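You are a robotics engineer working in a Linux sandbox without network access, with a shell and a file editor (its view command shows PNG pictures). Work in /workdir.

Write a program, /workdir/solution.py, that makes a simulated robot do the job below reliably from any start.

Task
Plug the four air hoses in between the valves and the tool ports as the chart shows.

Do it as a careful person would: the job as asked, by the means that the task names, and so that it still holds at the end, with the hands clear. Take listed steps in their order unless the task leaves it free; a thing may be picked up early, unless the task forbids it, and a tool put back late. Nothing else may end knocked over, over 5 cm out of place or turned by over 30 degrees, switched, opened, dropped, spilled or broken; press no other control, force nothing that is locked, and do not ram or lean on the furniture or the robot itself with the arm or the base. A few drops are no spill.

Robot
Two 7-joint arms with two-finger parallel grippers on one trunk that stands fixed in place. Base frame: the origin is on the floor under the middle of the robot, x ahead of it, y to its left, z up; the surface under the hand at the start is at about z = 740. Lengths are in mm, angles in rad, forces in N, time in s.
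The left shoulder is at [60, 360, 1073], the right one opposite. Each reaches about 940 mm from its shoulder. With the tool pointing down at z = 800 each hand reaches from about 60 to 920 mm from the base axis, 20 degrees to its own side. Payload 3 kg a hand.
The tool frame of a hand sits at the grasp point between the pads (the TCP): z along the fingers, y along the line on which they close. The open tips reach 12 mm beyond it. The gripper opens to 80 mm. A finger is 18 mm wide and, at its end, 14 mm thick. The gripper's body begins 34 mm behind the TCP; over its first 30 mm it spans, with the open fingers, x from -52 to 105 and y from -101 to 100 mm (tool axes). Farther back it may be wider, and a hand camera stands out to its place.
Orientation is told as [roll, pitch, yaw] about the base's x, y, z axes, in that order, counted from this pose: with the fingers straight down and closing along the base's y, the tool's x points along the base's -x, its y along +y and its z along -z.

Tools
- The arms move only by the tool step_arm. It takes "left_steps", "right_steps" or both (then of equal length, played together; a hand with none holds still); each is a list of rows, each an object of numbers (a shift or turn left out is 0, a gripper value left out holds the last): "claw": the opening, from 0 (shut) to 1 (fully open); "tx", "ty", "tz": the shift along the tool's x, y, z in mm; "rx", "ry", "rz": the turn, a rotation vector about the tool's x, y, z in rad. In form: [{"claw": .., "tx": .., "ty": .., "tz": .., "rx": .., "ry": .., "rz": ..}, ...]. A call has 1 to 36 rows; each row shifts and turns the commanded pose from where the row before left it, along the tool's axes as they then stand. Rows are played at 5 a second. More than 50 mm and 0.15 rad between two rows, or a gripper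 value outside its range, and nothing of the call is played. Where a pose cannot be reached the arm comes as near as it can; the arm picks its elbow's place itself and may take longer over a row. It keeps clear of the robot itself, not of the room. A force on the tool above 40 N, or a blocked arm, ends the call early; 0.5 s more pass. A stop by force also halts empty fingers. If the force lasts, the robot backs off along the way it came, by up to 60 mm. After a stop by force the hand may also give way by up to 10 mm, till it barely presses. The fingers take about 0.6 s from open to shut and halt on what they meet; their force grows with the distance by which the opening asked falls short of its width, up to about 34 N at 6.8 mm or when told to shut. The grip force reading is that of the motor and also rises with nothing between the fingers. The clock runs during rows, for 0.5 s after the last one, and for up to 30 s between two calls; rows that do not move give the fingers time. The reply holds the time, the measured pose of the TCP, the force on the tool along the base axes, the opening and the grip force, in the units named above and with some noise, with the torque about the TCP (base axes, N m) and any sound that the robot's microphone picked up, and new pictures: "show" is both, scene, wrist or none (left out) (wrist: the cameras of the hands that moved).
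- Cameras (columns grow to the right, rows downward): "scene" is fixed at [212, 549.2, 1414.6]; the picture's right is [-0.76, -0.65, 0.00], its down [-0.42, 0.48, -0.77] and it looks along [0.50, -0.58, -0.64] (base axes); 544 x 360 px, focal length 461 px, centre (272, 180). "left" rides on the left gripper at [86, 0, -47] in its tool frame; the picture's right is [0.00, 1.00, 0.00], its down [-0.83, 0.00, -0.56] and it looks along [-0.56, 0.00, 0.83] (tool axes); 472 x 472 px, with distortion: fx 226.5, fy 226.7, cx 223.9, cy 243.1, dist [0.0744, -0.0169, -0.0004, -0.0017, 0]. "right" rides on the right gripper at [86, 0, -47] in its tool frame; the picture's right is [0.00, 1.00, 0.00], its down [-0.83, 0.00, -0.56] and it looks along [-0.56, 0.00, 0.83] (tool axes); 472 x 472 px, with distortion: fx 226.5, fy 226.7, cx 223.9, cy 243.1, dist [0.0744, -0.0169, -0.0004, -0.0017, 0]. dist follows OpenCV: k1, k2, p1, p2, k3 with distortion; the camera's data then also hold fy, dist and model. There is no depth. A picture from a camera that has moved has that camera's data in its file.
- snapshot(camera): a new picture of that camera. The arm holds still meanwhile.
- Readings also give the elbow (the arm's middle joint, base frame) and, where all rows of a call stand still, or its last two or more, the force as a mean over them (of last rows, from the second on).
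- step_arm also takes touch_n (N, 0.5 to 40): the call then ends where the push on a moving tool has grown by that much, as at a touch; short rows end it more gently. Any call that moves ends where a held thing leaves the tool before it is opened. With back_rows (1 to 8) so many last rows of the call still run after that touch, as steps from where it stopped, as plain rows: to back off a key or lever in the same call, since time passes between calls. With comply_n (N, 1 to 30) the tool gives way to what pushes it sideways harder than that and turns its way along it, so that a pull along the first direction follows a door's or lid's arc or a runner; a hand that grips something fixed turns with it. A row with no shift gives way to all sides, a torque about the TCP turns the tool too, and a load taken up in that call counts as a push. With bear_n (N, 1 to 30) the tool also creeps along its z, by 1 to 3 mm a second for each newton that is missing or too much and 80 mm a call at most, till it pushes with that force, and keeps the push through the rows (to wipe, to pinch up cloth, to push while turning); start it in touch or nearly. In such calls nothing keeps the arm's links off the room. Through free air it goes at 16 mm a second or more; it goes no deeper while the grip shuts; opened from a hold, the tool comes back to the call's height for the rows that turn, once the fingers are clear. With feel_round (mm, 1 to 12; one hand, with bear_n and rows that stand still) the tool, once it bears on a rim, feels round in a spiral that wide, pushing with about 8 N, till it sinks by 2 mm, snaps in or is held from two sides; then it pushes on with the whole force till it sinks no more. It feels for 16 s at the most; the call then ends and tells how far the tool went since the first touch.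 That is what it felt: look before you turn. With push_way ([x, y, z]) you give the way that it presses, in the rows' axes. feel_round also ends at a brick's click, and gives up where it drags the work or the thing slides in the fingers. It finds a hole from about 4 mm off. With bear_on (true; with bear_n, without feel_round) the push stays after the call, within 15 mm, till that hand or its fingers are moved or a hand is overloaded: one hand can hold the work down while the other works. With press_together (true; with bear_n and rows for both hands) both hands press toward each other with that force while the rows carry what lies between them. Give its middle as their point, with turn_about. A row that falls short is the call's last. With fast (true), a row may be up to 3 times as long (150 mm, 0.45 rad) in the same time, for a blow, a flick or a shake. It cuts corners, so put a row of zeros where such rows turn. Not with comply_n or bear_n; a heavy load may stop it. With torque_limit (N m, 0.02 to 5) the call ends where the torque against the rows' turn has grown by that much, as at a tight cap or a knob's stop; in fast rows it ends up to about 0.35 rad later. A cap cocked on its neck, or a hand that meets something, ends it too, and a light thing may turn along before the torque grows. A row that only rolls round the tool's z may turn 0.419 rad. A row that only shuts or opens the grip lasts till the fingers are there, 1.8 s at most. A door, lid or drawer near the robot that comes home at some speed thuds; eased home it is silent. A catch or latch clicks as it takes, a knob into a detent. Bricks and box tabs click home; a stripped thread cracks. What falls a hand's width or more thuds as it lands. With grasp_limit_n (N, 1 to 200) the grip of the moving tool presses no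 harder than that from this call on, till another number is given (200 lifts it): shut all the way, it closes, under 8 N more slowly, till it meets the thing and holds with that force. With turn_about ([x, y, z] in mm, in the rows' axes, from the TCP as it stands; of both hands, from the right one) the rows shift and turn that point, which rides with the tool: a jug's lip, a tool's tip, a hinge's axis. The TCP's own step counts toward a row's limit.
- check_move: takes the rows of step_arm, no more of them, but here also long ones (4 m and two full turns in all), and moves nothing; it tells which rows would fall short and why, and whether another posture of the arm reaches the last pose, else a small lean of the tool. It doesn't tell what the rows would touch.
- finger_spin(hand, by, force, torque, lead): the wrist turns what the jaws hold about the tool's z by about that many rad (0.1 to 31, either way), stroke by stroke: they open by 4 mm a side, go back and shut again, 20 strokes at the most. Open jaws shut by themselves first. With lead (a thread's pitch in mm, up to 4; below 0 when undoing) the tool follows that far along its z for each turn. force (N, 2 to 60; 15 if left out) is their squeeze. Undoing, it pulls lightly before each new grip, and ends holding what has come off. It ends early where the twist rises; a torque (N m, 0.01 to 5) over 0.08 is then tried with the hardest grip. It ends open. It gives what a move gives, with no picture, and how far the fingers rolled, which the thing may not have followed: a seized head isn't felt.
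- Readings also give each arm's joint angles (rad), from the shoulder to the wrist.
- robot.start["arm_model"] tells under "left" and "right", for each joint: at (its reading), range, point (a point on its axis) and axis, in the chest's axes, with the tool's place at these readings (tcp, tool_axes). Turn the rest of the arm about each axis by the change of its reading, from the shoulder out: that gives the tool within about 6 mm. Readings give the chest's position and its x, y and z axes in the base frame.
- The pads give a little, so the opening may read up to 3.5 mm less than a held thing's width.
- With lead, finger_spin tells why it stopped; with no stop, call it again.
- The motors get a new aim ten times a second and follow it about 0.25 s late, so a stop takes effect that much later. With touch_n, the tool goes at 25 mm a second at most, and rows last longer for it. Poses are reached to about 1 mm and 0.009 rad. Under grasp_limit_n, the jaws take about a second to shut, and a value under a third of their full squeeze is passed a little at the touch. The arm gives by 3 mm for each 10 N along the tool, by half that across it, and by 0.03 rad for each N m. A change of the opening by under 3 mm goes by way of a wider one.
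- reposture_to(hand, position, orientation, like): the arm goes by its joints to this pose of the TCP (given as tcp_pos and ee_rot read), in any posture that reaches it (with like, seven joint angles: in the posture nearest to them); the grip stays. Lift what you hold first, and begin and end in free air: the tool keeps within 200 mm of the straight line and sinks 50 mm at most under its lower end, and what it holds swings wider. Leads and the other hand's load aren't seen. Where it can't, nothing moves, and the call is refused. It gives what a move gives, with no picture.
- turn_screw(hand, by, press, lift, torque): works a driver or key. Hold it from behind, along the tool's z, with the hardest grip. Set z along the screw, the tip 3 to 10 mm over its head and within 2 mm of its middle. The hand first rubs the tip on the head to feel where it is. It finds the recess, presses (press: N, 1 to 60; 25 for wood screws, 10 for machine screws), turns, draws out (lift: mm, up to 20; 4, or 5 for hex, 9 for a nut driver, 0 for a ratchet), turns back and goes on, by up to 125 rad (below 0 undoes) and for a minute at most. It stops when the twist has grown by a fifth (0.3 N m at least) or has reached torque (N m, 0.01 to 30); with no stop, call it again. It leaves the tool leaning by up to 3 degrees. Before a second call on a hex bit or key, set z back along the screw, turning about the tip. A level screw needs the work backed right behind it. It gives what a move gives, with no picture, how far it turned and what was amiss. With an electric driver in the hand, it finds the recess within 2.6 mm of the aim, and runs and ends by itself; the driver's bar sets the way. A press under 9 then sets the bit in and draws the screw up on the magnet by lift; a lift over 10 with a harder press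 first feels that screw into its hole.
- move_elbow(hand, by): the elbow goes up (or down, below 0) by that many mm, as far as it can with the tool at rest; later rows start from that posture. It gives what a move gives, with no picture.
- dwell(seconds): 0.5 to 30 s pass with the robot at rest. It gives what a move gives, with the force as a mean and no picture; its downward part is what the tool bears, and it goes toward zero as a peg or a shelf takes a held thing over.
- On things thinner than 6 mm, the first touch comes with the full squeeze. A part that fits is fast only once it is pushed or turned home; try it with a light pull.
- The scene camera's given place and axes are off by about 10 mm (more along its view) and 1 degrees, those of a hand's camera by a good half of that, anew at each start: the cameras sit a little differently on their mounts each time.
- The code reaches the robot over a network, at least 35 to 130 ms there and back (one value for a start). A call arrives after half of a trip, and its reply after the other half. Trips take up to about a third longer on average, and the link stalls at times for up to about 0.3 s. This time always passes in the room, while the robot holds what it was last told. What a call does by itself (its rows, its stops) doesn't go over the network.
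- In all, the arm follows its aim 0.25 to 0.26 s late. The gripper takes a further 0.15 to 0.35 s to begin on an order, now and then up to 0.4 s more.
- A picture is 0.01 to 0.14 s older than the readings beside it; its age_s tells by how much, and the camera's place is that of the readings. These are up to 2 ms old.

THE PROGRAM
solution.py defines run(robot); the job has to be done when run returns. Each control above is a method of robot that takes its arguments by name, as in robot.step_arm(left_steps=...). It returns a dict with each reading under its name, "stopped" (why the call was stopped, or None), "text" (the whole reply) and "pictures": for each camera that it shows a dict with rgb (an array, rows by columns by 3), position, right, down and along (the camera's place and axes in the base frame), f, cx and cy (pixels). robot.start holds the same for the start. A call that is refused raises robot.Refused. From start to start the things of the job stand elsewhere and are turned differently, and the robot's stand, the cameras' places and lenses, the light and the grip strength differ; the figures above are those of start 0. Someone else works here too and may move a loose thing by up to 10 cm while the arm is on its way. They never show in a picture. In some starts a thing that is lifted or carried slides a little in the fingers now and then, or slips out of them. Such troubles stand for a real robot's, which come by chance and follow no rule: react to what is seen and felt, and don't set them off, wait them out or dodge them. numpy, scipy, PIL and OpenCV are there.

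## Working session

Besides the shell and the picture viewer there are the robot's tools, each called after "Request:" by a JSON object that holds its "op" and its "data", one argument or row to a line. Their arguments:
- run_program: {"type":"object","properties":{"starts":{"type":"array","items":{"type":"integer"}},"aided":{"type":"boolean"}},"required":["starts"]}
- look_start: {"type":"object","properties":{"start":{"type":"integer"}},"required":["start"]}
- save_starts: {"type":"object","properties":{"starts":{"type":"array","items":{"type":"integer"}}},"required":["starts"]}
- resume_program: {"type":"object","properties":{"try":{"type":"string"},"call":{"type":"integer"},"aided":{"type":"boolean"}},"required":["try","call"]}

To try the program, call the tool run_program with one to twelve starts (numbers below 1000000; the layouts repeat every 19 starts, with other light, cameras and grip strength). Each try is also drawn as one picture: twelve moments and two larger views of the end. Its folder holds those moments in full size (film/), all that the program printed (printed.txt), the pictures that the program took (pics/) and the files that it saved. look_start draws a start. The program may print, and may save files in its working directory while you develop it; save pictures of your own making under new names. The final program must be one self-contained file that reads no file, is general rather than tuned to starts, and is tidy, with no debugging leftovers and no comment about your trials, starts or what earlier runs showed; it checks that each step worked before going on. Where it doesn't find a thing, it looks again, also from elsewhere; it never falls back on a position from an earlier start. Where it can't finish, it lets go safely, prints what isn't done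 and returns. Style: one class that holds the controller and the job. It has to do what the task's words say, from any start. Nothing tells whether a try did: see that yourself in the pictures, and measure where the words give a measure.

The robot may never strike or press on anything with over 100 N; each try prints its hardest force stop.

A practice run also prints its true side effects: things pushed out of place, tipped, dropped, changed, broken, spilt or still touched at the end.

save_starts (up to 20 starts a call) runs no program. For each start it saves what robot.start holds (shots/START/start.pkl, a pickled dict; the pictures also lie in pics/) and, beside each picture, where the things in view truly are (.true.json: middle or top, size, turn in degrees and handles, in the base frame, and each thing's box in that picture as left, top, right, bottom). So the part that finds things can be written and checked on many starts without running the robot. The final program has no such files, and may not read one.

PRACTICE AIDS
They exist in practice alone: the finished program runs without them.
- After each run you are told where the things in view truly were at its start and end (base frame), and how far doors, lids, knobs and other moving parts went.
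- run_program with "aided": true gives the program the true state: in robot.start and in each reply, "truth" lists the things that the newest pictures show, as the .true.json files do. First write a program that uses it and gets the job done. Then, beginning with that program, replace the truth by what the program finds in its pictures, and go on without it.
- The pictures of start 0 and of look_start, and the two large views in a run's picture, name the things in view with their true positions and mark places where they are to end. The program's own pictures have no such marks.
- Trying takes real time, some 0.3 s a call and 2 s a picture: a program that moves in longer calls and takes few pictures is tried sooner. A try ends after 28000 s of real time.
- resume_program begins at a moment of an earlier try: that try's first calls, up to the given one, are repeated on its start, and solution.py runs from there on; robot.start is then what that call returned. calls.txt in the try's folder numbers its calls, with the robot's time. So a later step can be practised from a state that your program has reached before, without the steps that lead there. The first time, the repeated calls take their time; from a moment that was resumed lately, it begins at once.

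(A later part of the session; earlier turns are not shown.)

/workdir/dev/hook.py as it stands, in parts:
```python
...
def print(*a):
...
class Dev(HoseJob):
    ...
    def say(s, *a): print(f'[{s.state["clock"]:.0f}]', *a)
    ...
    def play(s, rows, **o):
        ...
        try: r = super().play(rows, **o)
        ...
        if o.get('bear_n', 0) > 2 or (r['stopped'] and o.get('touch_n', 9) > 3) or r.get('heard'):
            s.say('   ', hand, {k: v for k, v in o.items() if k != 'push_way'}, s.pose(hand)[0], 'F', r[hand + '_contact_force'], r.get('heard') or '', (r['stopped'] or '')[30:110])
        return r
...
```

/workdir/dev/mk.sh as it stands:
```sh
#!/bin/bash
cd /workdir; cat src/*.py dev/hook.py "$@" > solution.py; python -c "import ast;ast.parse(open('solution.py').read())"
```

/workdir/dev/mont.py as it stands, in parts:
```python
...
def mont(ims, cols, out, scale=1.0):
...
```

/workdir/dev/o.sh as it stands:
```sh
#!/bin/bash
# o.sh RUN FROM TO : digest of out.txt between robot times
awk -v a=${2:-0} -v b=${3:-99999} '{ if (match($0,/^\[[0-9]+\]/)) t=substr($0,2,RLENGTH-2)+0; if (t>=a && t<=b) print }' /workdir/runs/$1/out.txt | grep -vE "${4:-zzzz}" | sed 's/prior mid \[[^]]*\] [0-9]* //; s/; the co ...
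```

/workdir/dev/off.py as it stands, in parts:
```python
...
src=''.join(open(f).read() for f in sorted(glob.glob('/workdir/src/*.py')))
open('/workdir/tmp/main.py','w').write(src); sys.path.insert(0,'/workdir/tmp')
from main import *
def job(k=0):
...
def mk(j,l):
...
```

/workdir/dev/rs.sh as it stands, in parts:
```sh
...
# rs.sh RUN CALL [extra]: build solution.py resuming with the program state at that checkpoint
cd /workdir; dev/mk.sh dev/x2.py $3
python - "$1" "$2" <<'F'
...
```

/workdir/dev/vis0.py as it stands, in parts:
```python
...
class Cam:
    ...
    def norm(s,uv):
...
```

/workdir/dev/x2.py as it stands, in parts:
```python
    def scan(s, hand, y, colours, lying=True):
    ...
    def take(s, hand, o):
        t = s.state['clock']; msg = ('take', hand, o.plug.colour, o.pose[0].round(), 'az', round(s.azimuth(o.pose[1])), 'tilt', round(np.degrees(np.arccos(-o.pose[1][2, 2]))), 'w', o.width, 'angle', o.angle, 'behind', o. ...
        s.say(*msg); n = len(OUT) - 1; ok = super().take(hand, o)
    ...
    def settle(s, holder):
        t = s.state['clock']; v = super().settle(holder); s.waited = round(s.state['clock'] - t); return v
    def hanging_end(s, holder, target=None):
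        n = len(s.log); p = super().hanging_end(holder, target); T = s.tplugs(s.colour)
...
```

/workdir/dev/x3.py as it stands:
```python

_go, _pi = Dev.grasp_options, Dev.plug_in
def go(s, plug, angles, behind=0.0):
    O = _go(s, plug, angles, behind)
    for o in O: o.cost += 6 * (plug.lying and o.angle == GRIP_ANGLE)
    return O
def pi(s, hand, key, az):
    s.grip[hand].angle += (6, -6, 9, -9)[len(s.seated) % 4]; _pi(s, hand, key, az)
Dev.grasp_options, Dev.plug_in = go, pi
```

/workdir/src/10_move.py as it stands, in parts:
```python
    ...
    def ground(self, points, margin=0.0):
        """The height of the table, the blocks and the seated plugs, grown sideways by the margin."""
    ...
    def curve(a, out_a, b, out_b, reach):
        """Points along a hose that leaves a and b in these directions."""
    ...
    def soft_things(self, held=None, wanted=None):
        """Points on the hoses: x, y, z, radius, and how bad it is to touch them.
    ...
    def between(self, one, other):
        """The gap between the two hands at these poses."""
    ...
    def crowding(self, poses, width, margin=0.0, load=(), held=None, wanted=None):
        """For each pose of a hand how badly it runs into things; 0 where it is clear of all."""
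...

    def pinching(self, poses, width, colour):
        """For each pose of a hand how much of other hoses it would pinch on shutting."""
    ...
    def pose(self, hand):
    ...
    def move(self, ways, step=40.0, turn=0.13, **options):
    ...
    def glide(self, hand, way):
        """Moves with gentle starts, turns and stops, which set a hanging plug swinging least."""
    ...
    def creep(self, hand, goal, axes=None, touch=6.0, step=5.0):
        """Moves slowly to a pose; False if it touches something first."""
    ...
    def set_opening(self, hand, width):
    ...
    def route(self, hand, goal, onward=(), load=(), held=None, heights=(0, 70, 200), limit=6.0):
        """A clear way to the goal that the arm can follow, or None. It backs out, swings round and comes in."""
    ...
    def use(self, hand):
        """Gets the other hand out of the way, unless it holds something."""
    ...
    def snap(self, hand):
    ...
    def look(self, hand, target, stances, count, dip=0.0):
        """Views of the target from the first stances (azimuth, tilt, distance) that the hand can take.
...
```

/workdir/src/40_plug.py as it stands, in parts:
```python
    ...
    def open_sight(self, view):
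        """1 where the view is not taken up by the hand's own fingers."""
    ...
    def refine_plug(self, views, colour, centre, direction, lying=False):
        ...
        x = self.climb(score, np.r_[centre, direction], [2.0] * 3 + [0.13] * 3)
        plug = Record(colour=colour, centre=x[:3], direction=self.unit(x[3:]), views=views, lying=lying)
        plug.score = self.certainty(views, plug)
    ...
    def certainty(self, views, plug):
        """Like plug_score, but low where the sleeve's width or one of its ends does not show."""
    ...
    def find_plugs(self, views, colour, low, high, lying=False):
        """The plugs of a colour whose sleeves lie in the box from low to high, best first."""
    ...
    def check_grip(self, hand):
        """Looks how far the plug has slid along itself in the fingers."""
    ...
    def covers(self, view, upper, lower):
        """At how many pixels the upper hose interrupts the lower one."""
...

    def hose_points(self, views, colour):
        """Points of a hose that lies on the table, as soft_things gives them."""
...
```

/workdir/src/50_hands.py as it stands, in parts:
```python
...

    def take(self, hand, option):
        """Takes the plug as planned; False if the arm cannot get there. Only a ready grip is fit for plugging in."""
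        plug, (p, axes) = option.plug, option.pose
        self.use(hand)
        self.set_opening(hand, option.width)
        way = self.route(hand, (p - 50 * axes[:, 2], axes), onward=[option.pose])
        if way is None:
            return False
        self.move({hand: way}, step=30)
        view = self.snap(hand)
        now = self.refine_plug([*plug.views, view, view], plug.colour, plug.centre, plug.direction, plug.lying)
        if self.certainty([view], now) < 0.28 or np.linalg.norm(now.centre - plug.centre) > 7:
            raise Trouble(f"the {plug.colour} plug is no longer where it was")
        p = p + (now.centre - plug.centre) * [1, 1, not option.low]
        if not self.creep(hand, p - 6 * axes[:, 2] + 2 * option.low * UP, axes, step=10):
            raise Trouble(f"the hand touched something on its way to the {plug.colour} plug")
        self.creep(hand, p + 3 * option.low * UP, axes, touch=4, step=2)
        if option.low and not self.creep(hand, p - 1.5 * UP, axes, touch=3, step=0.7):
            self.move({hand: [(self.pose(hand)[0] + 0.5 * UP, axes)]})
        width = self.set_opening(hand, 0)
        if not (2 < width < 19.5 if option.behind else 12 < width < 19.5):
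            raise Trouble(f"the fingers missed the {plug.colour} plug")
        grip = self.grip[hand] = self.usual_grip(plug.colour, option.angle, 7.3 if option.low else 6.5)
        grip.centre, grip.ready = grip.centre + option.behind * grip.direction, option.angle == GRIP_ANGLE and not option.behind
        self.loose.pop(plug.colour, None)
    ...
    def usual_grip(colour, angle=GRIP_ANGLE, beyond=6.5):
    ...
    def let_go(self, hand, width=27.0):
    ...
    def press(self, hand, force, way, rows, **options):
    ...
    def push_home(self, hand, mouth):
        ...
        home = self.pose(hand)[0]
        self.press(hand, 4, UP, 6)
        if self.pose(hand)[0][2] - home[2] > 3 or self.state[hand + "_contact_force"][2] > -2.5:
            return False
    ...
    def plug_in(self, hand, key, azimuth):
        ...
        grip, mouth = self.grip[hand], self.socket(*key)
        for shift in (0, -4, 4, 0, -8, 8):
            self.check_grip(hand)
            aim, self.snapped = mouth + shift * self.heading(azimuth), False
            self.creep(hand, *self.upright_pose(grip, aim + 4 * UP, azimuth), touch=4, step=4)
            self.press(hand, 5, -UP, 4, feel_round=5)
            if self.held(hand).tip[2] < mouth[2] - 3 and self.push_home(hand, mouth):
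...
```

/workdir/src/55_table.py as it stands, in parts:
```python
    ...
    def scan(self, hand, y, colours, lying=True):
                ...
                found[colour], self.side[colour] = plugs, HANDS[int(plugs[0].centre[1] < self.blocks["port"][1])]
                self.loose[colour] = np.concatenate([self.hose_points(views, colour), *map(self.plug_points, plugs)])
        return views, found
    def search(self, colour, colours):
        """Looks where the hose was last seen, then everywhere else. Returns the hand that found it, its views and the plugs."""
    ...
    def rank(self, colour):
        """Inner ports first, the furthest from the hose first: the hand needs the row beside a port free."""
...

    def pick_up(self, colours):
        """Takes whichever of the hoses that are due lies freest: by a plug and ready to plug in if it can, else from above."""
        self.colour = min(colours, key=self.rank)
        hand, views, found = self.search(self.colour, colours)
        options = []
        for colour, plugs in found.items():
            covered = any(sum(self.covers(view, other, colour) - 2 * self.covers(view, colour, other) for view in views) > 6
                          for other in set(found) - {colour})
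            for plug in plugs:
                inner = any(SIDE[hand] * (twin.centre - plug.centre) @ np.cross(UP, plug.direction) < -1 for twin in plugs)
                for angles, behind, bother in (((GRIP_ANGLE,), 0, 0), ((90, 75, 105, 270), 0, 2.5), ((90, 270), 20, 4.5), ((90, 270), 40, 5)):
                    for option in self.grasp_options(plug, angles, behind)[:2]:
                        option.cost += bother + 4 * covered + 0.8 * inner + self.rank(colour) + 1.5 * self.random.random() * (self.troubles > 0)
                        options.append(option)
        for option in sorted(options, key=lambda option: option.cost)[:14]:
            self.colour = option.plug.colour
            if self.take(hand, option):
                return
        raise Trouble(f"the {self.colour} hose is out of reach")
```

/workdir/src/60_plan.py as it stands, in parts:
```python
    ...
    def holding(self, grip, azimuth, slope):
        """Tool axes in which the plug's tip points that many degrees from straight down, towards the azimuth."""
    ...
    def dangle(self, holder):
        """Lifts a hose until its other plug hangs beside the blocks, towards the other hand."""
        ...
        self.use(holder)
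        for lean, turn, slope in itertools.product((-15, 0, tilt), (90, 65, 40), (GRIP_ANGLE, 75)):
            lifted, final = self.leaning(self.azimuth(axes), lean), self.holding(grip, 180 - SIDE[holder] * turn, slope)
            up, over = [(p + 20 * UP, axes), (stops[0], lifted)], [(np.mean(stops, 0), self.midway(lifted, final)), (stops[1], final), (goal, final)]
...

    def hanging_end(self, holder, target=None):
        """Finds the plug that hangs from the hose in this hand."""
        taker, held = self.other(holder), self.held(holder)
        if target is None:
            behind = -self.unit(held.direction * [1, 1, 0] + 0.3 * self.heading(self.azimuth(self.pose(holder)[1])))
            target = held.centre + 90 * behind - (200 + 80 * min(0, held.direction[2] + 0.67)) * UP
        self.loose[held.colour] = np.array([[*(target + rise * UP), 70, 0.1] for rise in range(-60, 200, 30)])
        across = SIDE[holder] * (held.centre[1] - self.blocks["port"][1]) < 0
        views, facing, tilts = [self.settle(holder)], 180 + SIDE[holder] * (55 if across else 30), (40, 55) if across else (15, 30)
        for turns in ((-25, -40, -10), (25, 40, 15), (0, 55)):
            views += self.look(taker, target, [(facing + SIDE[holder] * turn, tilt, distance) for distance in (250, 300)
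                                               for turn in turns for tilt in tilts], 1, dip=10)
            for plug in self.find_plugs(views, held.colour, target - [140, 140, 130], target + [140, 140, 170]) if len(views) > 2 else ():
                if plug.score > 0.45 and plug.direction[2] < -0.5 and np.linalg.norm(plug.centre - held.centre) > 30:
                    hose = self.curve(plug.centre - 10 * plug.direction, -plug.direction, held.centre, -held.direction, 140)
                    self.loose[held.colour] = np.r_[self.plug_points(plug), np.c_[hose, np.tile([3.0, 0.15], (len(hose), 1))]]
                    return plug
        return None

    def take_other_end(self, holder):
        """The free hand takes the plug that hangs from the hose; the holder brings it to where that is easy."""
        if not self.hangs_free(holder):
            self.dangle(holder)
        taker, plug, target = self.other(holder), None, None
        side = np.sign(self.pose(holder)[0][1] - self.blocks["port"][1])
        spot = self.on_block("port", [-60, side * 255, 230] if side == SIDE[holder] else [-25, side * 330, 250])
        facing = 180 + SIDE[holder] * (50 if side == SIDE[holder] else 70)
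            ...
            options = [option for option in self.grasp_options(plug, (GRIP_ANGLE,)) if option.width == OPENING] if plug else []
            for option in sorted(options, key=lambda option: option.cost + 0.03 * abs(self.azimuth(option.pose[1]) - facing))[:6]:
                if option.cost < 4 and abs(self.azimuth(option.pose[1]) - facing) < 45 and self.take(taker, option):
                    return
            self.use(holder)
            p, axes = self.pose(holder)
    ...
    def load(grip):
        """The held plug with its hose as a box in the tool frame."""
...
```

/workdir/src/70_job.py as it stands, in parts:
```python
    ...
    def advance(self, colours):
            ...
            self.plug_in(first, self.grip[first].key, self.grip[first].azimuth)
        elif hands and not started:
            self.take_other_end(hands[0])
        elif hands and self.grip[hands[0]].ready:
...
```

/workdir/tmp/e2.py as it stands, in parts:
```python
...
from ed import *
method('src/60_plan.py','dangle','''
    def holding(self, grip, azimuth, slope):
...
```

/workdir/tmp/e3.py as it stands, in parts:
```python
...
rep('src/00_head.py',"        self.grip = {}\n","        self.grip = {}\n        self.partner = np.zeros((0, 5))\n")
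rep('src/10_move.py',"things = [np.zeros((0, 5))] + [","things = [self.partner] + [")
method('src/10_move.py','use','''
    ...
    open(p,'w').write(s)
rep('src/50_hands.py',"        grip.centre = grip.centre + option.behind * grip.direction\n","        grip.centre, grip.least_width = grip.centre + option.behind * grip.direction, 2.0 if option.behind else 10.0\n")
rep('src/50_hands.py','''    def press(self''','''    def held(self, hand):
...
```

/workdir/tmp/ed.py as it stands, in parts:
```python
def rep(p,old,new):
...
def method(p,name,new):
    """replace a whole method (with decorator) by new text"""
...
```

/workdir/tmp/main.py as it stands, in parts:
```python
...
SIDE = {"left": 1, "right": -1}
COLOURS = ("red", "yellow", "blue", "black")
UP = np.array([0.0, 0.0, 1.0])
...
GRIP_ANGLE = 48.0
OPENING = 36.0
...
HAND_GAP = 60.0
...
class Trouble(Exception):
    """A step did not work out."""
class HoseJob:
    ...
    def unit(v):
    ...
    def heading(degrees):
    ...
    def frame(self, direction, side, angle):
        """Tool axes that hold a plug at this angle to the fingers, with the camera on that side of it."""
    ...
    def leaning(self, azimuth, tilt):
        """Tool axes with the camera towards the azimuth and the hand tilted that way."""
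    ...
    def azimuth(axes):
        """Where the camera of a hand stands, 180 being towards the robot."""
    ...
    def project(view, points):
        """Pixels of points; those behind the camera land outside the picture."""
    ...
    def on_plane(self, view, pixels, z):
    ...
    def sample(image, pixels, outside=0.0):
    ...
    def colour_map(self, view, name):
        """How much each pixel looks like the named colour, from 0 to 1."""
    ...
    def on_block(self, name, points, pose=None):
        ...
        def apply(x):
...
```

```bash
cd /workdir
cat > tmp/e1.py <<'F'
import sys; sys.path.insert(0,'/workdir/tmp')
from ed import *
method('src/10_move.py','pinching','''
    def pinching(self, poses, width, plug):
        """For each pose of a hand how much it would pinch on shutting, besides this plug or piece of hose."""
        cost = 0.0
        for soft, own in ((self.soft_things(plug.colour), 0), (self.loose.get(plug.colour, np.zeros((0, 5))), 6.5 if plug.behind else 10)):
            local = abs(np.array([(soft[:, :3] - p) @ axes for p, axes in poses]) - [0, 0, 4])
            cost = cost + 1.2 * ((local < [17, width / 2 + 2, 18]).all(2) & (local[..., 1] >= own)).sum(1)
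        return cost
''')
rep('src/40_plug.py','views=views, lying=lying)','views=views, lying=lying, behind=0.0)')
method('src/40_plug.py','hose_points','''
    def hose_points(self, view, colour, plugs):
        """Points of a hose that lies on the table, as soft_things gives them."""
        pixels = np.argwhere(self.colour_map(view, colour) * self.open_sight(view) > 0.6)[:, ::-1]
        points = self.on_plane(view, pixels, self.table + 5) if len(pixels) else np.zeros((0, 3))
        points = points[np.unique(np.round(points / 5), axis=0, return_index=True)[1]]
        to_plug = np.min([np.linalg.norm(points - plug.centre, axis=1) for plug in plugs], 0)
        points = points[(self.ground(points, 8) < self.table + 1) & (to_plug > 19) & (to_plug < 330)]
        return np.concatenate([np.c_[points, np.tile([4.0, 0.15], (len(points), 1))], *map(self.plug_points, plugs)])

    def shows(self, view, colour, points):
        return self.sample(self.colour_map(view, colour), self.project(view, points)) > 0.45

    def strands(self, views, plugs):
        """Pieces of a lying hose that run straight and alone, each told like a plug, with how far behind the nearest one it is."""
        colour, strands = plugs[0].colour, []
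        points = self.loose[colour][:, :3]
        for point in points:
            near = points[np.linalg.norm(points - point, axis=1) < 22]
            middle = near.mean(0)
            ahead = min((plug.centre - middle for plug in plugs), key=np.linalg.norm)
            if len(near) > 6 and 35 < np.linalg.norm(ahead) < 140 and all(np.linalg.norm(middle - other.centre) > 16 for other in strands):
                axes = np.linalg.svd(near[:, :2] - middle[:2])[2]
                length, breadth = np.ptp(near[:, :2] @ axes.T, axis=0)
                if length > 32 and breadth < 12 and all(self.shows(view, colour, middle + np.outer([-3, 0, 4], UP)).any() for view in views):
                    direction = np.r_[axes[0], 0] * np.sign(axes[0] @ ahead[:2])
                    strands.append(Record(colour=colour, centre=middle, direction=direction, behind=np.linalg.norm(ahead)))
        return strands
''')
method('src/50_hands.py','grasp_options','''
    def grasp_options(self, plug, angles):
        """Ways to take a plug by its sleeve, or a piece of hose; the least crowded first.

        At an angle over 180 the camera is on the hose's side of the fingers. After troubles chance has a say."""
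        options, direction, level = [], plug.direction, abs(plug.direction[2]) < 0.7
        first = self.unit(UP - direction * direction[2] if level else np.cross([0, 1, 0], direction))
        floor, widths = float(self.ground(plug.centre)), (26.0, 18.0) if plug.behind else (OPENING, 26.0, 21.0)
        for roll, angle in itertools.product((0, -12, 12, -25, 25) if level else range(0, 360, 10), angles):
            side = Rotation.from_rotvec(direction * np.radians(roll)).apply(first)
            axes = self.frame(direction, side, angle) if angle < 180 else self.frame(-direction, side, angle - 180)
            p = plug.centre - 3.5 * direction + (6.5 if angle < 70 or plug.behind else 5.0) * side
            lowest = p[2] + 12 * axes[2, 2] - 9 * abs(axes[2, 0]) - (OPENING / 2 + 14) * abs(axes[2, 1])
            lift = max(0.0, floor - lowest)
            if axes[2, 2] < -0.2 and abs(self.azimuth(axes) - 180) < 125 and lift < 3.5:
                cost = 0.5 * lift + 0.03 * abs(roll) * level + 0.6 * min(self.troubles, 4) * self.random.random()
                options += [Record(plug=plug, pose=(p + lift * UP, axes), angle=angle, width=width, low=lowest < floor + 2,
                                   cost=cost + 0.8 * rank) for rank, width in enumerate(widths)]
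        for width in widths if options else ():
            chosen = [option for option in options if option.width == width]
            poses = [(option.pose[0] - back * option.pose[1][:, 2], option.pose[1]) for option in chosen for back in (0, 22, 50)]
            crowded = self.crowding(poses, width, wanted=plug.colour).reshape(-1, 3).max(1)
            for option, cost in zip(chosen, crowded + self.pinching(poses[::3], width, plug)):
                option.cost += cost
        return sorted(options, key=lambda option: option.cost)

    def drift(self, hand, plug):
        """How far a plug or piece of hose is from where it was taken to be, seen from close by."""
        view = self.snap(hand)
        if plug.behind:
            shifts = np.outer(np.arange(-6, 6.1, 0.5), np.cross(UP, plug.direction))
            seen = self.shows(view, plug.colour, plug.centre + shifts)
            if seen.sum() > 3:
                return shifts[seen].mean(0)
        else:
            now = self.refine_plug([*plug.views, view, view], plug.colour, plug.centre, plug.direction, plug.lying)
            if self.certainty([view], now) > 0.28 and np.linalg.norm(now.centre - plug.centre) < 7:
                return now.centre - plug.centre
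        raise Trouble(f"the {plug.colour} hose is no longer where it was")
''')
method('src/50_hands.py','take','''
    def take(self, hand, option):
        """Takes the plug as planned; False if the arm cannot get there. Only a ready grip is fit for plugging in."""
        plug, (p, axes) = option.plug, option.pose
        self.use(hand)
        way = self.route(hand, (p - 50 * axes[:, 2], axes), onward=[option.pose])
        if way is None:
            return False
        self.set_opening(hand, option.width)
        self.move({hand: way}, step=30)
        p = p + self.drift(hand, plug) * [1, 1, not option.low]
        if not self.creep(hand, p - 6 * axes[:, 2] + 2 * option.low * UP, axes, step=10):
            raise Trouble(f"the {hand} hand did not get to the {plug.colour} plug")
        self.creep(hand, p + 3 * option.low * UP, axes, touch=4, step=2)
        if option.low and not self.creep(hand, p - 1.5 * UP, axes, touch=3, step=0.7):
            self.move({hand: [(self.pose(hand)[0] + 0.5 * UP, axes)]})
        width = self.set_opening(hand, 0)
        if not (2 < width < 8 if plug.behind else 12 < width < 19.5):
            raise Trouble(f"the fingers missed the {plug.colour} plug")
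        grip = self.grip[hand] = self.usual_grip(plug.colour, option.angle, 7.3 if option.low else 6.5)
        grip.behind, grip.ready, grip.troubles = plug.behind, option.angle == GRIP_ANGLE and not plug.behind, self.troubles
        self.loose.pop(plug.colour, None)
        return True
''')
rep('src/50_hands.py','''        self.press(hand, 4, UP, 6)
        if self.pose(hand)[0][2] - home[2] > 3 or self.state[hand + "_contact_force"][2] > -2.5:''','''        self.press(hand, 4, UP, 9)
        if self.pose(hand)[0][2] - home[2] > 3.5:''')
rep('src/50_hands.py','''        for shift in (0, -4, 4, 0, -8, 8):
            self.check_grip(hand)
            aim, self.snapped = mouth + shift * self.heading(azimuth), False
''','''        for shift in (0, -4, 4, 0, -8, 8):
            self.check_grip(hand)
            aim = mouth + shift * self.heading(azimuth)
            self.snapped &= self.held(hand).tip[2] < mouth[2] - 8
''')
rep('src/55_table.py','np.concatenate([self.hose_points(views, colour), *map(self.plug_points, plugs)])','self.hose_points(views[0], colour, plugs)')
method('src/55_table.py','pick_up','''
    def pick_up(self, colours):
        """Takes whichever of the hoses that are due lies freest: ready to plug in if it can, else from above."""
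        self.colour = min(colours, key=self.rank)
        hand, views, found = self.search(self.colour, colours)
        options = []
        for colour, plugs in found.items():
            covered = any(sum(self.covers(view, other, colour) - 2 * self.covers(view, colour, other) for view in views) > 3
                          for other in set(found) - {colour})
            grasps = [(strand, (90, 270), 4.5 + strand.behind / 100) for strand in self.strands(views, plugs)]
            for plug in plugs:
                inner = any(SIDE[hand] * (twin.centre - plug.centre) @ np.cross(UP, plug.direction) < -1 for twin in plugs)
                grasps += [(plug, (GRIP_ANGLE,), 0.8 * inner), (plug, (90, 75, 105, 270), 2.5 + 0.8 * inner)]
            for plug, angles, bother in grasps:
                for option in self.grasp_options(plug, angles)[:2]:
                    option.cost += bother + 4 * covered + self.rank(colour)
                    options.append(option)
        for option in sorted(options, key=lambda option: option.cost)[:16]:
            self.colour = option.plug.colour
            if self.take(hand, option):
                return
        raise Trouble(f"the {self.colour} hose is out of reach")

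    def put_down(self, hand):
        """Lays a hose that has no end in a socket back on the table."""
        self.dangle(hand)
        p, axes = self.pose(hand)
        place = self.on_block("valve", [10, SIDE[hand] * 350, 110])
        self.glide(hand, [(p - 120 * UP, axes), (place, axes)])
        self.creep(hand, place - 60 * UP, touch=4, step=8)
        self.side[self.colour] = hand
        self.let_go(hand, OPENING)
''')
rep('src/60_plan.py','''(90, 65, 40), (GRIP_ANGLE, 75)):
            lifted, final = self.leaning(self.azimuth(axes), lean), self.holding(grip, 180 - SIDE[holder] * turn, slope)''','''(90, 65, 40), (GRIP_ANGLE, 70)):
            lifted, final = self.leaning(self.azimuth(axes), lean), self.holding(grip, 180 - SIDE[holder] * turn, slope + grip.behind / 2)''')
method('src/60_plan.py','hanging_end','''
    def hanging_end(self, holder, target=None):
        """Finds the plug that hangs lowest from the hose in this hand, or None."""
        taker, held = self.other(holder), self.held(holder)
        if target is None:
            behind = -self.unit(held.direction * [1, 1, 0] + 0.3 * self.heading(self.azimuth(self.pose(holder)[1])))
            target = held.centre + 90 * behind - 190 * UP
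        self.loose[held.colour] = np.array([[*(target + rise * UP), 70, 0.1] for rise in range(-60, 200, 30)])
        across = SIDE[holder] * (held.centre[1] - self.blocks["port"][1]) < 0
        views, facing = [self.settle(holder)], 180 + SIDE[holder] * (60 if across else 30)
        for turns, tilts in zip(((-25, -40, -10), (25, 40, 15), (0, 55), (-35, 35)), ((60, 45), (60, 45), (30, 45), (45, 30)) if across
                                else ((15, 30), (15, 30), (45, 30), (60, 45))):
            views += self.look(taker, target, [(facing + SIDE[holder] * turn, tilt, distance) for distance in (250, 300)
                                               for turn in turns for tilt in tilts], 1, dip=10)
            plugs = []
            for plug in self.find_plugs(views, held.colour, target - [140, 140, 130], target + [140, 140, 130]) if len(views) > 2 else ():
                clear = [view for view in views if self.certainty([view], plug) > 0.42]
                if len(clear) > 1 and plug.direction[2] < -0.5 and plug.centre[2] < held.centre[2] - 50:
                    plugs.append(self.refine_plug(clear, held.colour, plug.centre, plug.direction))
            if plugs:
                plug = min(plugs, key=lambda plug: plug.centre[2] - 300 * plug.score)
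                hose = self.curve(plug.centre - 10 * plug.direction, -plug.direction, held.centre, -held.direction, 140)
                self.loose[held.colour] = np.concatenate([*map(self.plug_points, plugs), np.c_[hose, np.tile([3.0, 0.15], (len(hose), 1))]])
                return plug
        return None
''')
rep('src/60_plan.py','''            for option in sorted(options, key=lambda option: option.cost + 0.03 * abs(self.azimuth(option.pose[1]) - facing))[:6]:
                if option.cost < 4 and abs(self.azimuth(option.pose[1]) - facing) < 45 and self.take(taker, option):
                    return
''','''            for option in options:
                option.cost += (0.04 * abs(self.azimuth(option.pose[1]) - facing)
                                + 0.3 * max(0, HAND_GAP + 10 - self.between(self.pose(holder), option.pose)))
            for option in sorted(options, key=lambda option: option.cost)[:6]:
                if option.cost < 4 + min(self.troubles, 4) and self.take(taker, option):
                    return
''')
rep('src/70_job.py','''        elif hands and not started:
            self.take_other_end(hands[0])''','''        elif hands and not started:
            (self.put_down if self.troubles > self.grip[hands[0]].troubles + 2 else self.take_other_end)(hands[0])''')
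rep('dev/x2.py',"'behind', o.behind,","'behind', round(o.plug.behind),")
rep('dev/x3.py',"def go(s, plug, angles, behind=0.0):\n    O = _go(s, plug, angles, behind)\n    for o in O: o.cost += 6 * (plug.lying and o.angle == GRIP_ANGLE)","def go(s, plug, angles):\n    O = _go(s, plug, angles)\n    for o in O: o.cost += 6 * (not plug.behind and plug.lying and (o.angle == GRIP_ANGLE or len(s.seated) % 4 == 2))")
rep('dev/x3.py',"(6, -6, 9, -9)","(9, -9, 12, -12)")
rep('dev/hook.py',"if k != 'push_way'}","if k not in ('push_way', 'turn_about')}")
F
python tmp/e1.py && python dev/lint.py && dev/mk.sh dev/x2.py dev/x3.py
cat > tmp/t11.py <<'F'
import sys; sys.path.insert(0,'/workdir/dev')
from off import *
ims=[]
for r,i in (('031_start3',40),('031_start3',13),('031_start3',11),('027_start4',67)):
    D=pickle.load(open(f'/workdir/runs/{r}/log.pkl','rb')); j,S=job(); j.mount=D['mount']; j.blocks=D['blocks']; j.table=D['table']; L=D['log']
    V=[mk(j,x) for x in L[i:i+2]]; j.look=lambda *a,**k:V; h=V[0].camera; t=time.time()
    _,F=j.scan(h,SIDE[h]*320,COLOURS); im=cv2.resize(V[0].rgb[...,::-1],None,fx=2,fy=2)
    for c,P in F.items():
        for p in P: print(r,c,'plug',p.centre.round(),[round(j.grasp_options(p,a)[0].cost,1) for a in ((48,),(90,75,105,270)) if j.grasp_options(p,a)])
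        St=j.strands(V,P); print('   strands',[(round(s.behind),round(float(j.grasp_options(s,(90,270))[0].cost),1)) for s in St])
        for s in St:
            a,b=j.project(V[0],np.array([s.centre,s.centre+12*s.direction]))*2; cv2.arrowedLine(im,tuple(a.astype(int)),tuple(b.astype(int)),(0,255,0),1,tipLength=.4)
    print(round(time.time()-t,1)); ims.append(im[::-1,::-1][250:800,150:800])
mont(ims,4,'/workdir/tmp/m.png',0.6)
F
python tmp/t11.py
```

```text
undefined set() set() unused set() set() lines 1262
031_start3 blue plug [ 696. -394.  751.] [np.float64(21.5), np.float64(18.5)]
031_start3 blue plug [ 677. -387.  750.] [np.float64(21.5), np.float64(22.3)]
   strands [(81, 2.8), (97, 0.5), (118, 0.2), (136, 0.2), (79, 3.3), (98, 0.3), (116, 0.2), (135, 0.2)]
1.3
031_start3 blue plug [ 633. -421.  750.] [np.float64(18.0), np.float64(18.3)]
031_start3 blue plug [ 641. -443.  750.] [np.float64(18.2), np.float64(19.1)]
   strands [(88, 6.0), (91, 1.6), (104, 0.2), (121, 12.3), (113, 0.2), (129, 0.2), (140, 19.3)]
031_start3 black plug [ 673. -290.  748.] [np.float64(0.5), np.float64(0.0)]
031_start3 black plug [ 704. -252.  748.] [np.float64(1.0), np.float64(0.6)]
   strands [(38, 0.2), (64, 0.2), (36, 0.2), (87, 0.2), (55, 0.2), (109, 18.9), (72, 0.2), (134, 8.4), (88, 0.2), (104, 0.2), (122, 1.2), (139, 4.6)]
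1.2
031_start3 red plug [742. 256. 749.] [np.float64(0.7), np.float64(0.0)]
031_start3 red plug [775. 301. 749.] [np.float64(17.7), np.float64(20.1)]
   strands [(36, 2.0), (52, 18.9), (74, 17.2), (95, 0.2), (42, 19.7), (71, 10.9), (117, 0.2), (134, 0.2), (93, 0.2), (109, 0.2), (128, 0.2)]
031_start3 yellow plug [632. 209. 749.] [np.float64(0.2), np.float64(0.0)]
031_start3 yellow plug [633. 266. 748.] [np.float64(0.3), np.float64(0.0)]
   strands [(37, 0.2), (37, 0.2), (61, 0.2), (54, 0.2), (70, 3.3), (80, 0.2), (87, 17.1), (96, 0.2), (104, 6.2), (116, 0.2), (120, 7.6), (136, 5.4), (137, 16.5)]
1.2
027_start4 red plug [595. 178. 749.] [np.float64(3.1), np.float64(0.0)]
027_start4 red plug [594. 234. 749.] [np.float64(2.6), np.float64(0.0)]
   strands [(37, 0.2), (40, 9.5), (55, 3.3), (57, 16.6), (75, 11.5), (77, 11.0), (94, 4.4), (98, 18.8), (114, 0.2), (117, 14.5), (134, 0.2)]
027_start4 yellow plug [670. 152. 748.] [np.float64(25.7), np.float64(1.7)]
027_start4 yellow plug [694. 202. 749.] [np.float64(4.9), np.float64(6.6)]
   strands [(37, 10.1), (58, 24.2), (37, 11.2), (78, 24.2), (54, 7.4), (75, 24.5), (94, 13.1), (110, 9.3)]
1.2
```

View /workdir/tmp/m.png

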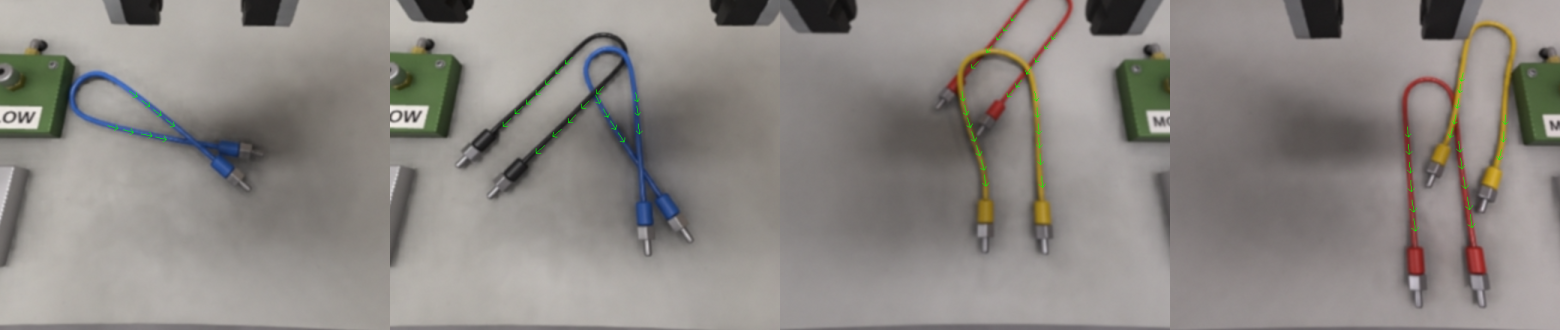

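Request:
{"op": "run_program", "data": {
  "starts": [5,3],
  "aided": true
}}

```text
start 5: the program ran to its end; ended at 202 s after 309 calls; force stops 1, the hardest at 40 N; side effects: ah blue a is still touched; picture: runs/033_start5/film.png
truly, at the start (base frame, mm): blue air hose middle [728.0, -342.0, 744.0]; blue hose plug middle [600.0, -331.0, 748.0], turned -63.0 degrees; blue hose plug middle [626.0, -381.0, 748.0], turned -63.0 degrees; red air hose middle [856.0, 361.0, 744.0]; red hose plug middle [734.0, 341.0, 748.0], turned -67.0 degrees; red hose plug middle [755.0, 289.0, 748.0], turned -67.0 degrees; yellow air hose middle [713.0, 179.0, 744.0]; yellow hose plug middle [599.0, 228.0, 748.0], turned -100.0 degrees; yellow hose plug middle [589.0, 173.0, 748.0], turned -100.0 degrees; black air hose middle [833.0, -297.0, 744.0]; black hose plug middle [718.0, -251.0, 748.0], turned -99.0 degrees; black hose plug middle [709.0, -306.0, 748.0], turned -99.0 degrees
truly, at the end (base frame, mm): blue air hose middle [805.0, -302.0, 1000.0]; blue hose plug middle [715.0, -314.0, 985.0], turned -32.0 degrees; blue hose plug middle [789.0, -316.0, 852.0], turned -17.0 degrees; red air hose middle [856.0, 361.0, 744.0]; red hose plug middle [734.0, 341.0, 748.0], turned -67.0 degrees; red hose plug middle [755.0, 289.0, 748.0], turned -67.0 degrees; yellow air hose middle [713.0, 179.0, 744.0]; yellow hose plug middle [599.0, 228.0, 748.0], turned -100.0 degrees; yellow hose plug middle [589.0, 173.0, 748.0], turned -100.0 degrees; black air hose middle [833.0, -297.0, 744.0]; black hose plug middle [718.0, -251.0, 748.0], turned -99.0 degrees; black hose plug middle [710.0, -303.0, 748.0], turned -100.0 degrees; hose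 chart middle [1045.0, -51.0, 873.0], turned -93.0 degrees
seated 0 ['the fingers missed the blue plug', 'the left hand cannot lift the hose', 'the left hand cannot lift the hose', 'the left hand cannot lift the hose', 'the left hand cannot lift the hose', 'the left hand cannot lift the hose', 'the left hand cannot lift the hose', 'the left hand cannot lift the hose', "'too many')\n                        ^^^^^^^^^^^^^^^^^^^^^^^^^^^^^^\nRuntimeError: too many\n", 'real 181 calls 77 checks 162 views 24']

start 3: the program ran to its end; ended at 778 s after 670 calls; force stops 10, the hardest at 40 N; side effects: ah blue a is still touched; ah blue b is still touched; ah blue hose is still touched; ah black hose is still touched; picture: runs/033_start3/film.png
truly, at the start (base frame, mm): blue air hose middle [738.0, -401.0, 749.0]; blue hose plug middle [621.0, -421.0, 749.0], turned 92.0 degrees; blue hose plug middle [630.0, -450.0, 750.0], turned 123.0 degrees; red air hose middle [847.0, 216.0, 744.0]; red hose plug middle [764.0, 308.0, 748.0], turned -125.0 degrees; red hose plug middle [732.0, 262.0, 748.0], turned -125.0 degrees; yellow air hose middle [739.0, 247.0, 751.0]; yellow hose plug middle [621.0, 266.0, 748.0], turned -91.0 degrees; yellow hose plug middle [620.0, 209.0, 748.0], turned -91.0 degrees; black air hose middle [773.0, -340.0, 746.0]; black hose plug middle [695.0, -244.0, 748.0], turned -128.0 degrees; black hose plug middle [664.0, -282.0, 749.0], turned -131.0 degrees
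truly, at the end (base frame, mm): blue air hose middle [698.0, 56.0, 933.0]; blue hose plug middle [653.0, 48.0, 831.0], turned -143.0 degrees; blue hose plug middle [765.0, -11.0, 835.0], turned -66.0 degrees; red air hose middle [847.0, 216.0, 744.0]; red hose plug middle [764.0, 308.0, 748.0], turned -125.0 degrees; red hose plug middle [732.0, 262.0, 748.0], turned -125.0 degrees; yellow air hose middle [739.0, 247.0, 751.0]; yellow hose plug middle [621.0, 266.0, 748.0], turned -91.0 degrees; yellow hose plug middle [620.0, 209.0, 748.0], turned -91.0 degrees; black air hose middle [723.0, -148.0, 896.0]; black hose plug middle [765.0, -88.0, 796.0], turned -103.0 degrees; black hose plug middle [651.0, -141.0, 797.0], turned -86.0 degrees; hose chart middle [1044.0, 60.0, 873.0], turned -98.0 degrees
seated 2 ['the blue plug did not go into its socket', 'the blue plug did not go into its socket', 'no way was found for the blue hose', 'no way was found for the blue hose', 'no way was found for the blue hose', 'no way was found for the blue hose', 'no way was found for the blue hose', 'no way was found for the blue hose', "'too many')\n                        ^^^^^^^^^^^^^^^^^^^^^^^^^^^^^^\nRuntimeError: too many\n", 'real 1120 calls 277 checks 241 views 63']
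```

```bash
cd /workdir; dev/o.sh 033_start5 85 200 "unreachable [a-z]|File|\^|~" | head -20| cut -c1-200; grep -m3 "  unreachable" runs/033_start5/out.txt | cut -c1-260; echo; dev/o.sh 033_start3 85 520 "unreachable [a-z]|File|\^|~|==|bear_n': 4" | cut -c1-150
```

```text
[90] scan right -320 True [13, 14] {'blu>bla': 7, 'bla>blu': 0} blue 636,-375,748/208/0.69 610,-325,748/204/0.68 black 730,-253,746/172/0.64 721,-308,746/169/0.60
[90] take right blue [ 639. -374. 753.] az 209 tilt 1 w 36 angle 90 behind 0 cost 2.8
[105] right {} [ 638.9 -374. 753. ] F [0.1, 0.1, 0.1] the force on the tool passed its limit at 40 N (the readings are from after the
Trying again: the fingers missed the blue plug
[105] RECOVER {'left': 79.8, 'right': 20.1}
[111] == blue held [] seated 0 call 107
[118] scan right -320 True [16, 17] {'blu>bla': 5, 'bla>blu': 0} blue 611,-326,747/207/0.69 636,-375,748/208/0.68 black 730,-253,746/172/0.62 721,-308,746/169/0.61
[118] take right blue [ 640. -374. 753.] az 209 tilt 1 w 36 angle 90 behind 0 cost 3.1
[134] == blue held ['right'] seated 0 call 130
[163] hanging [ 713. -396. 1139.] waited 5 #[20, 21, 22] [ 715. -315. 985.] dir 293 31 0.76 [([715, -314, 985], 31)]
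[163] take left blue [ 708. -302. 996.] az 130 tilt 78 w 36 angle 48 behind 0 cost 0.3
[178] == blue held ['right', 'left'] seated 0 call 160
[183] handed over {'left': array([ 708., -304., 996.]), 'right': array([ 713., -432., 1179.])}
[183] == blue held ['left'] seated 0 call 171
Trying again: the left hand cannot lift the hose
[189] RECOVER {'left': 15.7, 'right': 35.8}
[189] == blue held ['left'] seated 0 call 194
Trying again: the left hand cannot lift the hose
[189] RECOVER {'left': 15.7, 'right': 35.8}
[189] == blue held ['left'] seated 0 call 213
[178]       unreachable left: row 4 (row 4: the arm is stretched; short by 11.0 mm and 0.052 rad; no clear posture reaches the last pose from here) of 4
[178]       unreachable left: row 4 (row 4: the arm is stretched; short by 11.0 mm and 0.052 rad; no clear posture reaches the last pose from here) of 4
[178]       unreachable left: row 4 (row 4: the arm is stretched; short by 11.0 mm and 0.052 rad; no clear posture reaches the last pose from here) of 4

[86] scan right -320 True [13, 14] {'blu>bla': 4, 'bla>blu': 9} blue 632,-420,749/184/0.63 640,-443,749/215/0.60 black 672,-289,748/139/0.71 703,-251,
[86] take right black [ 675. -292. 754.] az 139 tilt 4 w 36 angle 90 behind 0 cost 3.2
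[134] hanging [ 716. -394. 1141.] waited 9 #[18, 19, 20] [ 659. -286. 896.] dir 239 20 0.63 [([659, -286, 896], 19)]
[134] take left black [ 658. -276. 911.] az 130 tilt 59 w 36 angle 48 behind 0 cost 0
[158] handed over {'left': array([ 657., -275., 1130.]), 'right': array([ 730., -471., 1109.])}
[174] hanging [ 657. -275. 1130.] waited 9 #[24, 25, 26] [ 677. -365. 976.] dir 51 20 0.74 [([678, -365, 976], 21)]
[174] take right black [ 672. -376. 990.] az 255 tilt 67 w 36 angle 48 behind 0 cost 0.2
[196] carried left [('port', 2), ('valve', 3)] [110, 250] out 50 gap 82 cost 1.9
[196] plug_in left ('port', 2) 110
[197] held #28 w=14.6 slid -0.5 err along 0.9 across 0 tilt 0
[206] left {'bear_n': 5, 'feel_round': 5} [759.4 -75.9 820.8] F [-0.2, -0.4, 1.5] sank
[207] left {'bear_n': 27} [760.1 -76.9 817.3] F [-3, 1.1, 1.8] the force on the tool passed its limit at 40 N (the readings are from after the 
[208] left {'bear_n': 24} [760.2 -76.9 817.6] F [-1.3, -0.8, 1] the force on the tool passed its limit at 40 N (the readings are from after the 
[210] left {'bear_n': 24} [761.6 -79.8 812.3] F [-5.2, -1, 22.9] snap 
[218] SEATED ('port', 2) True [797]
[232] plug_in right ('valve', 3) 250
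[233] held #29 w=15 slid 0 err along -0.8 across 0.8 tilt 1
[242] right {'bear_n': 5, 'feel_round': 5} [ 652.4 -140.2 822.3] F [1.1, -0.3, -0.5] sank
[244] right {'bear_n': 27} [ 652. -141.1 817.5] F [-8.4, -1.7, 25] 
[245] right {'bear_n': 24} [ 650.8 -143.9 813. ] F [-8.5, -3.4, 22.7] snap 
[255] SEATED ('valve', 3) True [797]
[263] scan right -320 True [30, 31] {} blue 707,-391,748/231/0.60 695,-373,749/201/0.59
[263] take right blue [ 782. -305. 752.] az 230 tilt 0 w 26 angle 90 behind 107 cost 6.2
[311] hanging [ 716. -396. 1138.] waited 13 #[36, 37, 38] [ 729. -417. 898.] dir 273 20 0.66 [([729, -418, 898], 21), ([697, -519, 1114], 71)]
[311] take left blue [ 724. -407. 912.] az 136 tilt 65 w 36 angle 48 behind 0 cost 0.7 unreachable
[311] take left blue [ 725. -406. 912.] az 124 tilt 67 w 36 angle 48 behind 0 cost 0.7 unreachable
[311] take left blue [ 724. -408. 912.] az 147 tilt 63 w 36 angle 48 behind 0 cost 1.1 unreachable
[311] take left blue [ 723. -408. 913.] az 158 tilt 61 w 36 angle 48 behind 0 cost 1.6 unreachable
[311] take left blue [ 723. -409. 913.] az 168 tilt 58 w 36 angle 48 behind 0 cost 2 unreachable
[311] take left blue [ 722. -410. 913.] az 179 tilt 55 w 36 angle 48 behind 0 cost 2.4 unreachable
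[343] hanging [ 652. -288. 1199.] waited 9 #[41, 42, 43] [ 665. -309. 958.] dir 274 21 0.72 [([665, -309, 958], 21), ([634, -411, 1175], 71)]
[343] take left blue [ 661. -299. 972.] az 136 tilt 66 w 36 angle 48 behind 0 cost 0.7
[361] handed over {'left': array([ 660., -299., 972.]), 'right': array([ 653., -278., 1253.])}
[395] hanging [ 715. 295. 1138.] waited 5 #[46, 47] [673. 223. 922.] dir 76 21 0.73 [([681, 188, 913], 18)]
[395] take right blue [668. 212. 935.] az 227 tilt 68 w 36 angle 48 behind 0 cost 0.1
[420] carried left [('port', 1), ('valve', 0)] [110, 200] out 100 gap 79 cost 2.6
[420] plug_in left ('port', 1) 110
[420] held #50 w=14.5 slid 0 err along 0.6 across -0.3 tilt 0
[441] left {'bear_n': 5, 'feel_round': 5} [757.9 4.8 821.4] F [-2.9, -2.2, 4.3] 
[442] left {'bear_n': 27} [757.7 5.5 819.8] F [-1.6, 1.6, 0.8] the force on the tool passed its limit at 40 N (the readings are from after the 
[443] left {'bear_n': 24} [757.3 6.6 820.3] F [-2.2, 2.6, 2.2] the force on the tool passed its limit at 40 N (the readings are from after the 
[445] left {'bear_n': 24} [758.6 3.5 817.7] F [-7.9, 2.5, 22.9] 
[446] left {'bear_n': 24} [759.9 0.9 818.5] F [-9.8, 2.9, 24.7] 
[448] left {'bear_n': 24} [758.8 2.7 816.9] F [-6.7, 0, 22.5] 
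[450] left {'bear_n': 24} [757.1 1.9 816.9] F [-5.1, -0.2, 23.6] 
[452] left {'bear_n': 24} [759.3 2.7 817.1] F [-6.8, 0.5, 22.9] 
[454] left {'bear_n': 24} [760.8 3.1 816.7] F [-5.3, 0, 22.8] 
[455] left {'bear_n': 24} [758.9 2.8 816.9] F [-5.6, 0.2, 21.6] 
[460] held #51 w=14.8 slid 0 err along -0.7 across -3.3 tilt 14
[463] held #52 w=14.8 slid -0.5 err along 0.6 across -2.9 tilt 14
[483] left {'bear_n': 5, 'feel_round': 5} [760.3 3.6 823.3] F [-0.7, 1.6, 3.6] 
[486] held #53 w=14.8 slid -0.5 err along -0.4 across -2.6 tilt 20
[504] left {'bear_n': 5, 'feel_round': 5} [755.5 10.5 823.6] F [-0.9, 0.4, 4.9] 
[506] held #54 w=14.8 slid -0.5 err along 0.5 across -3.1 tilt 21
```

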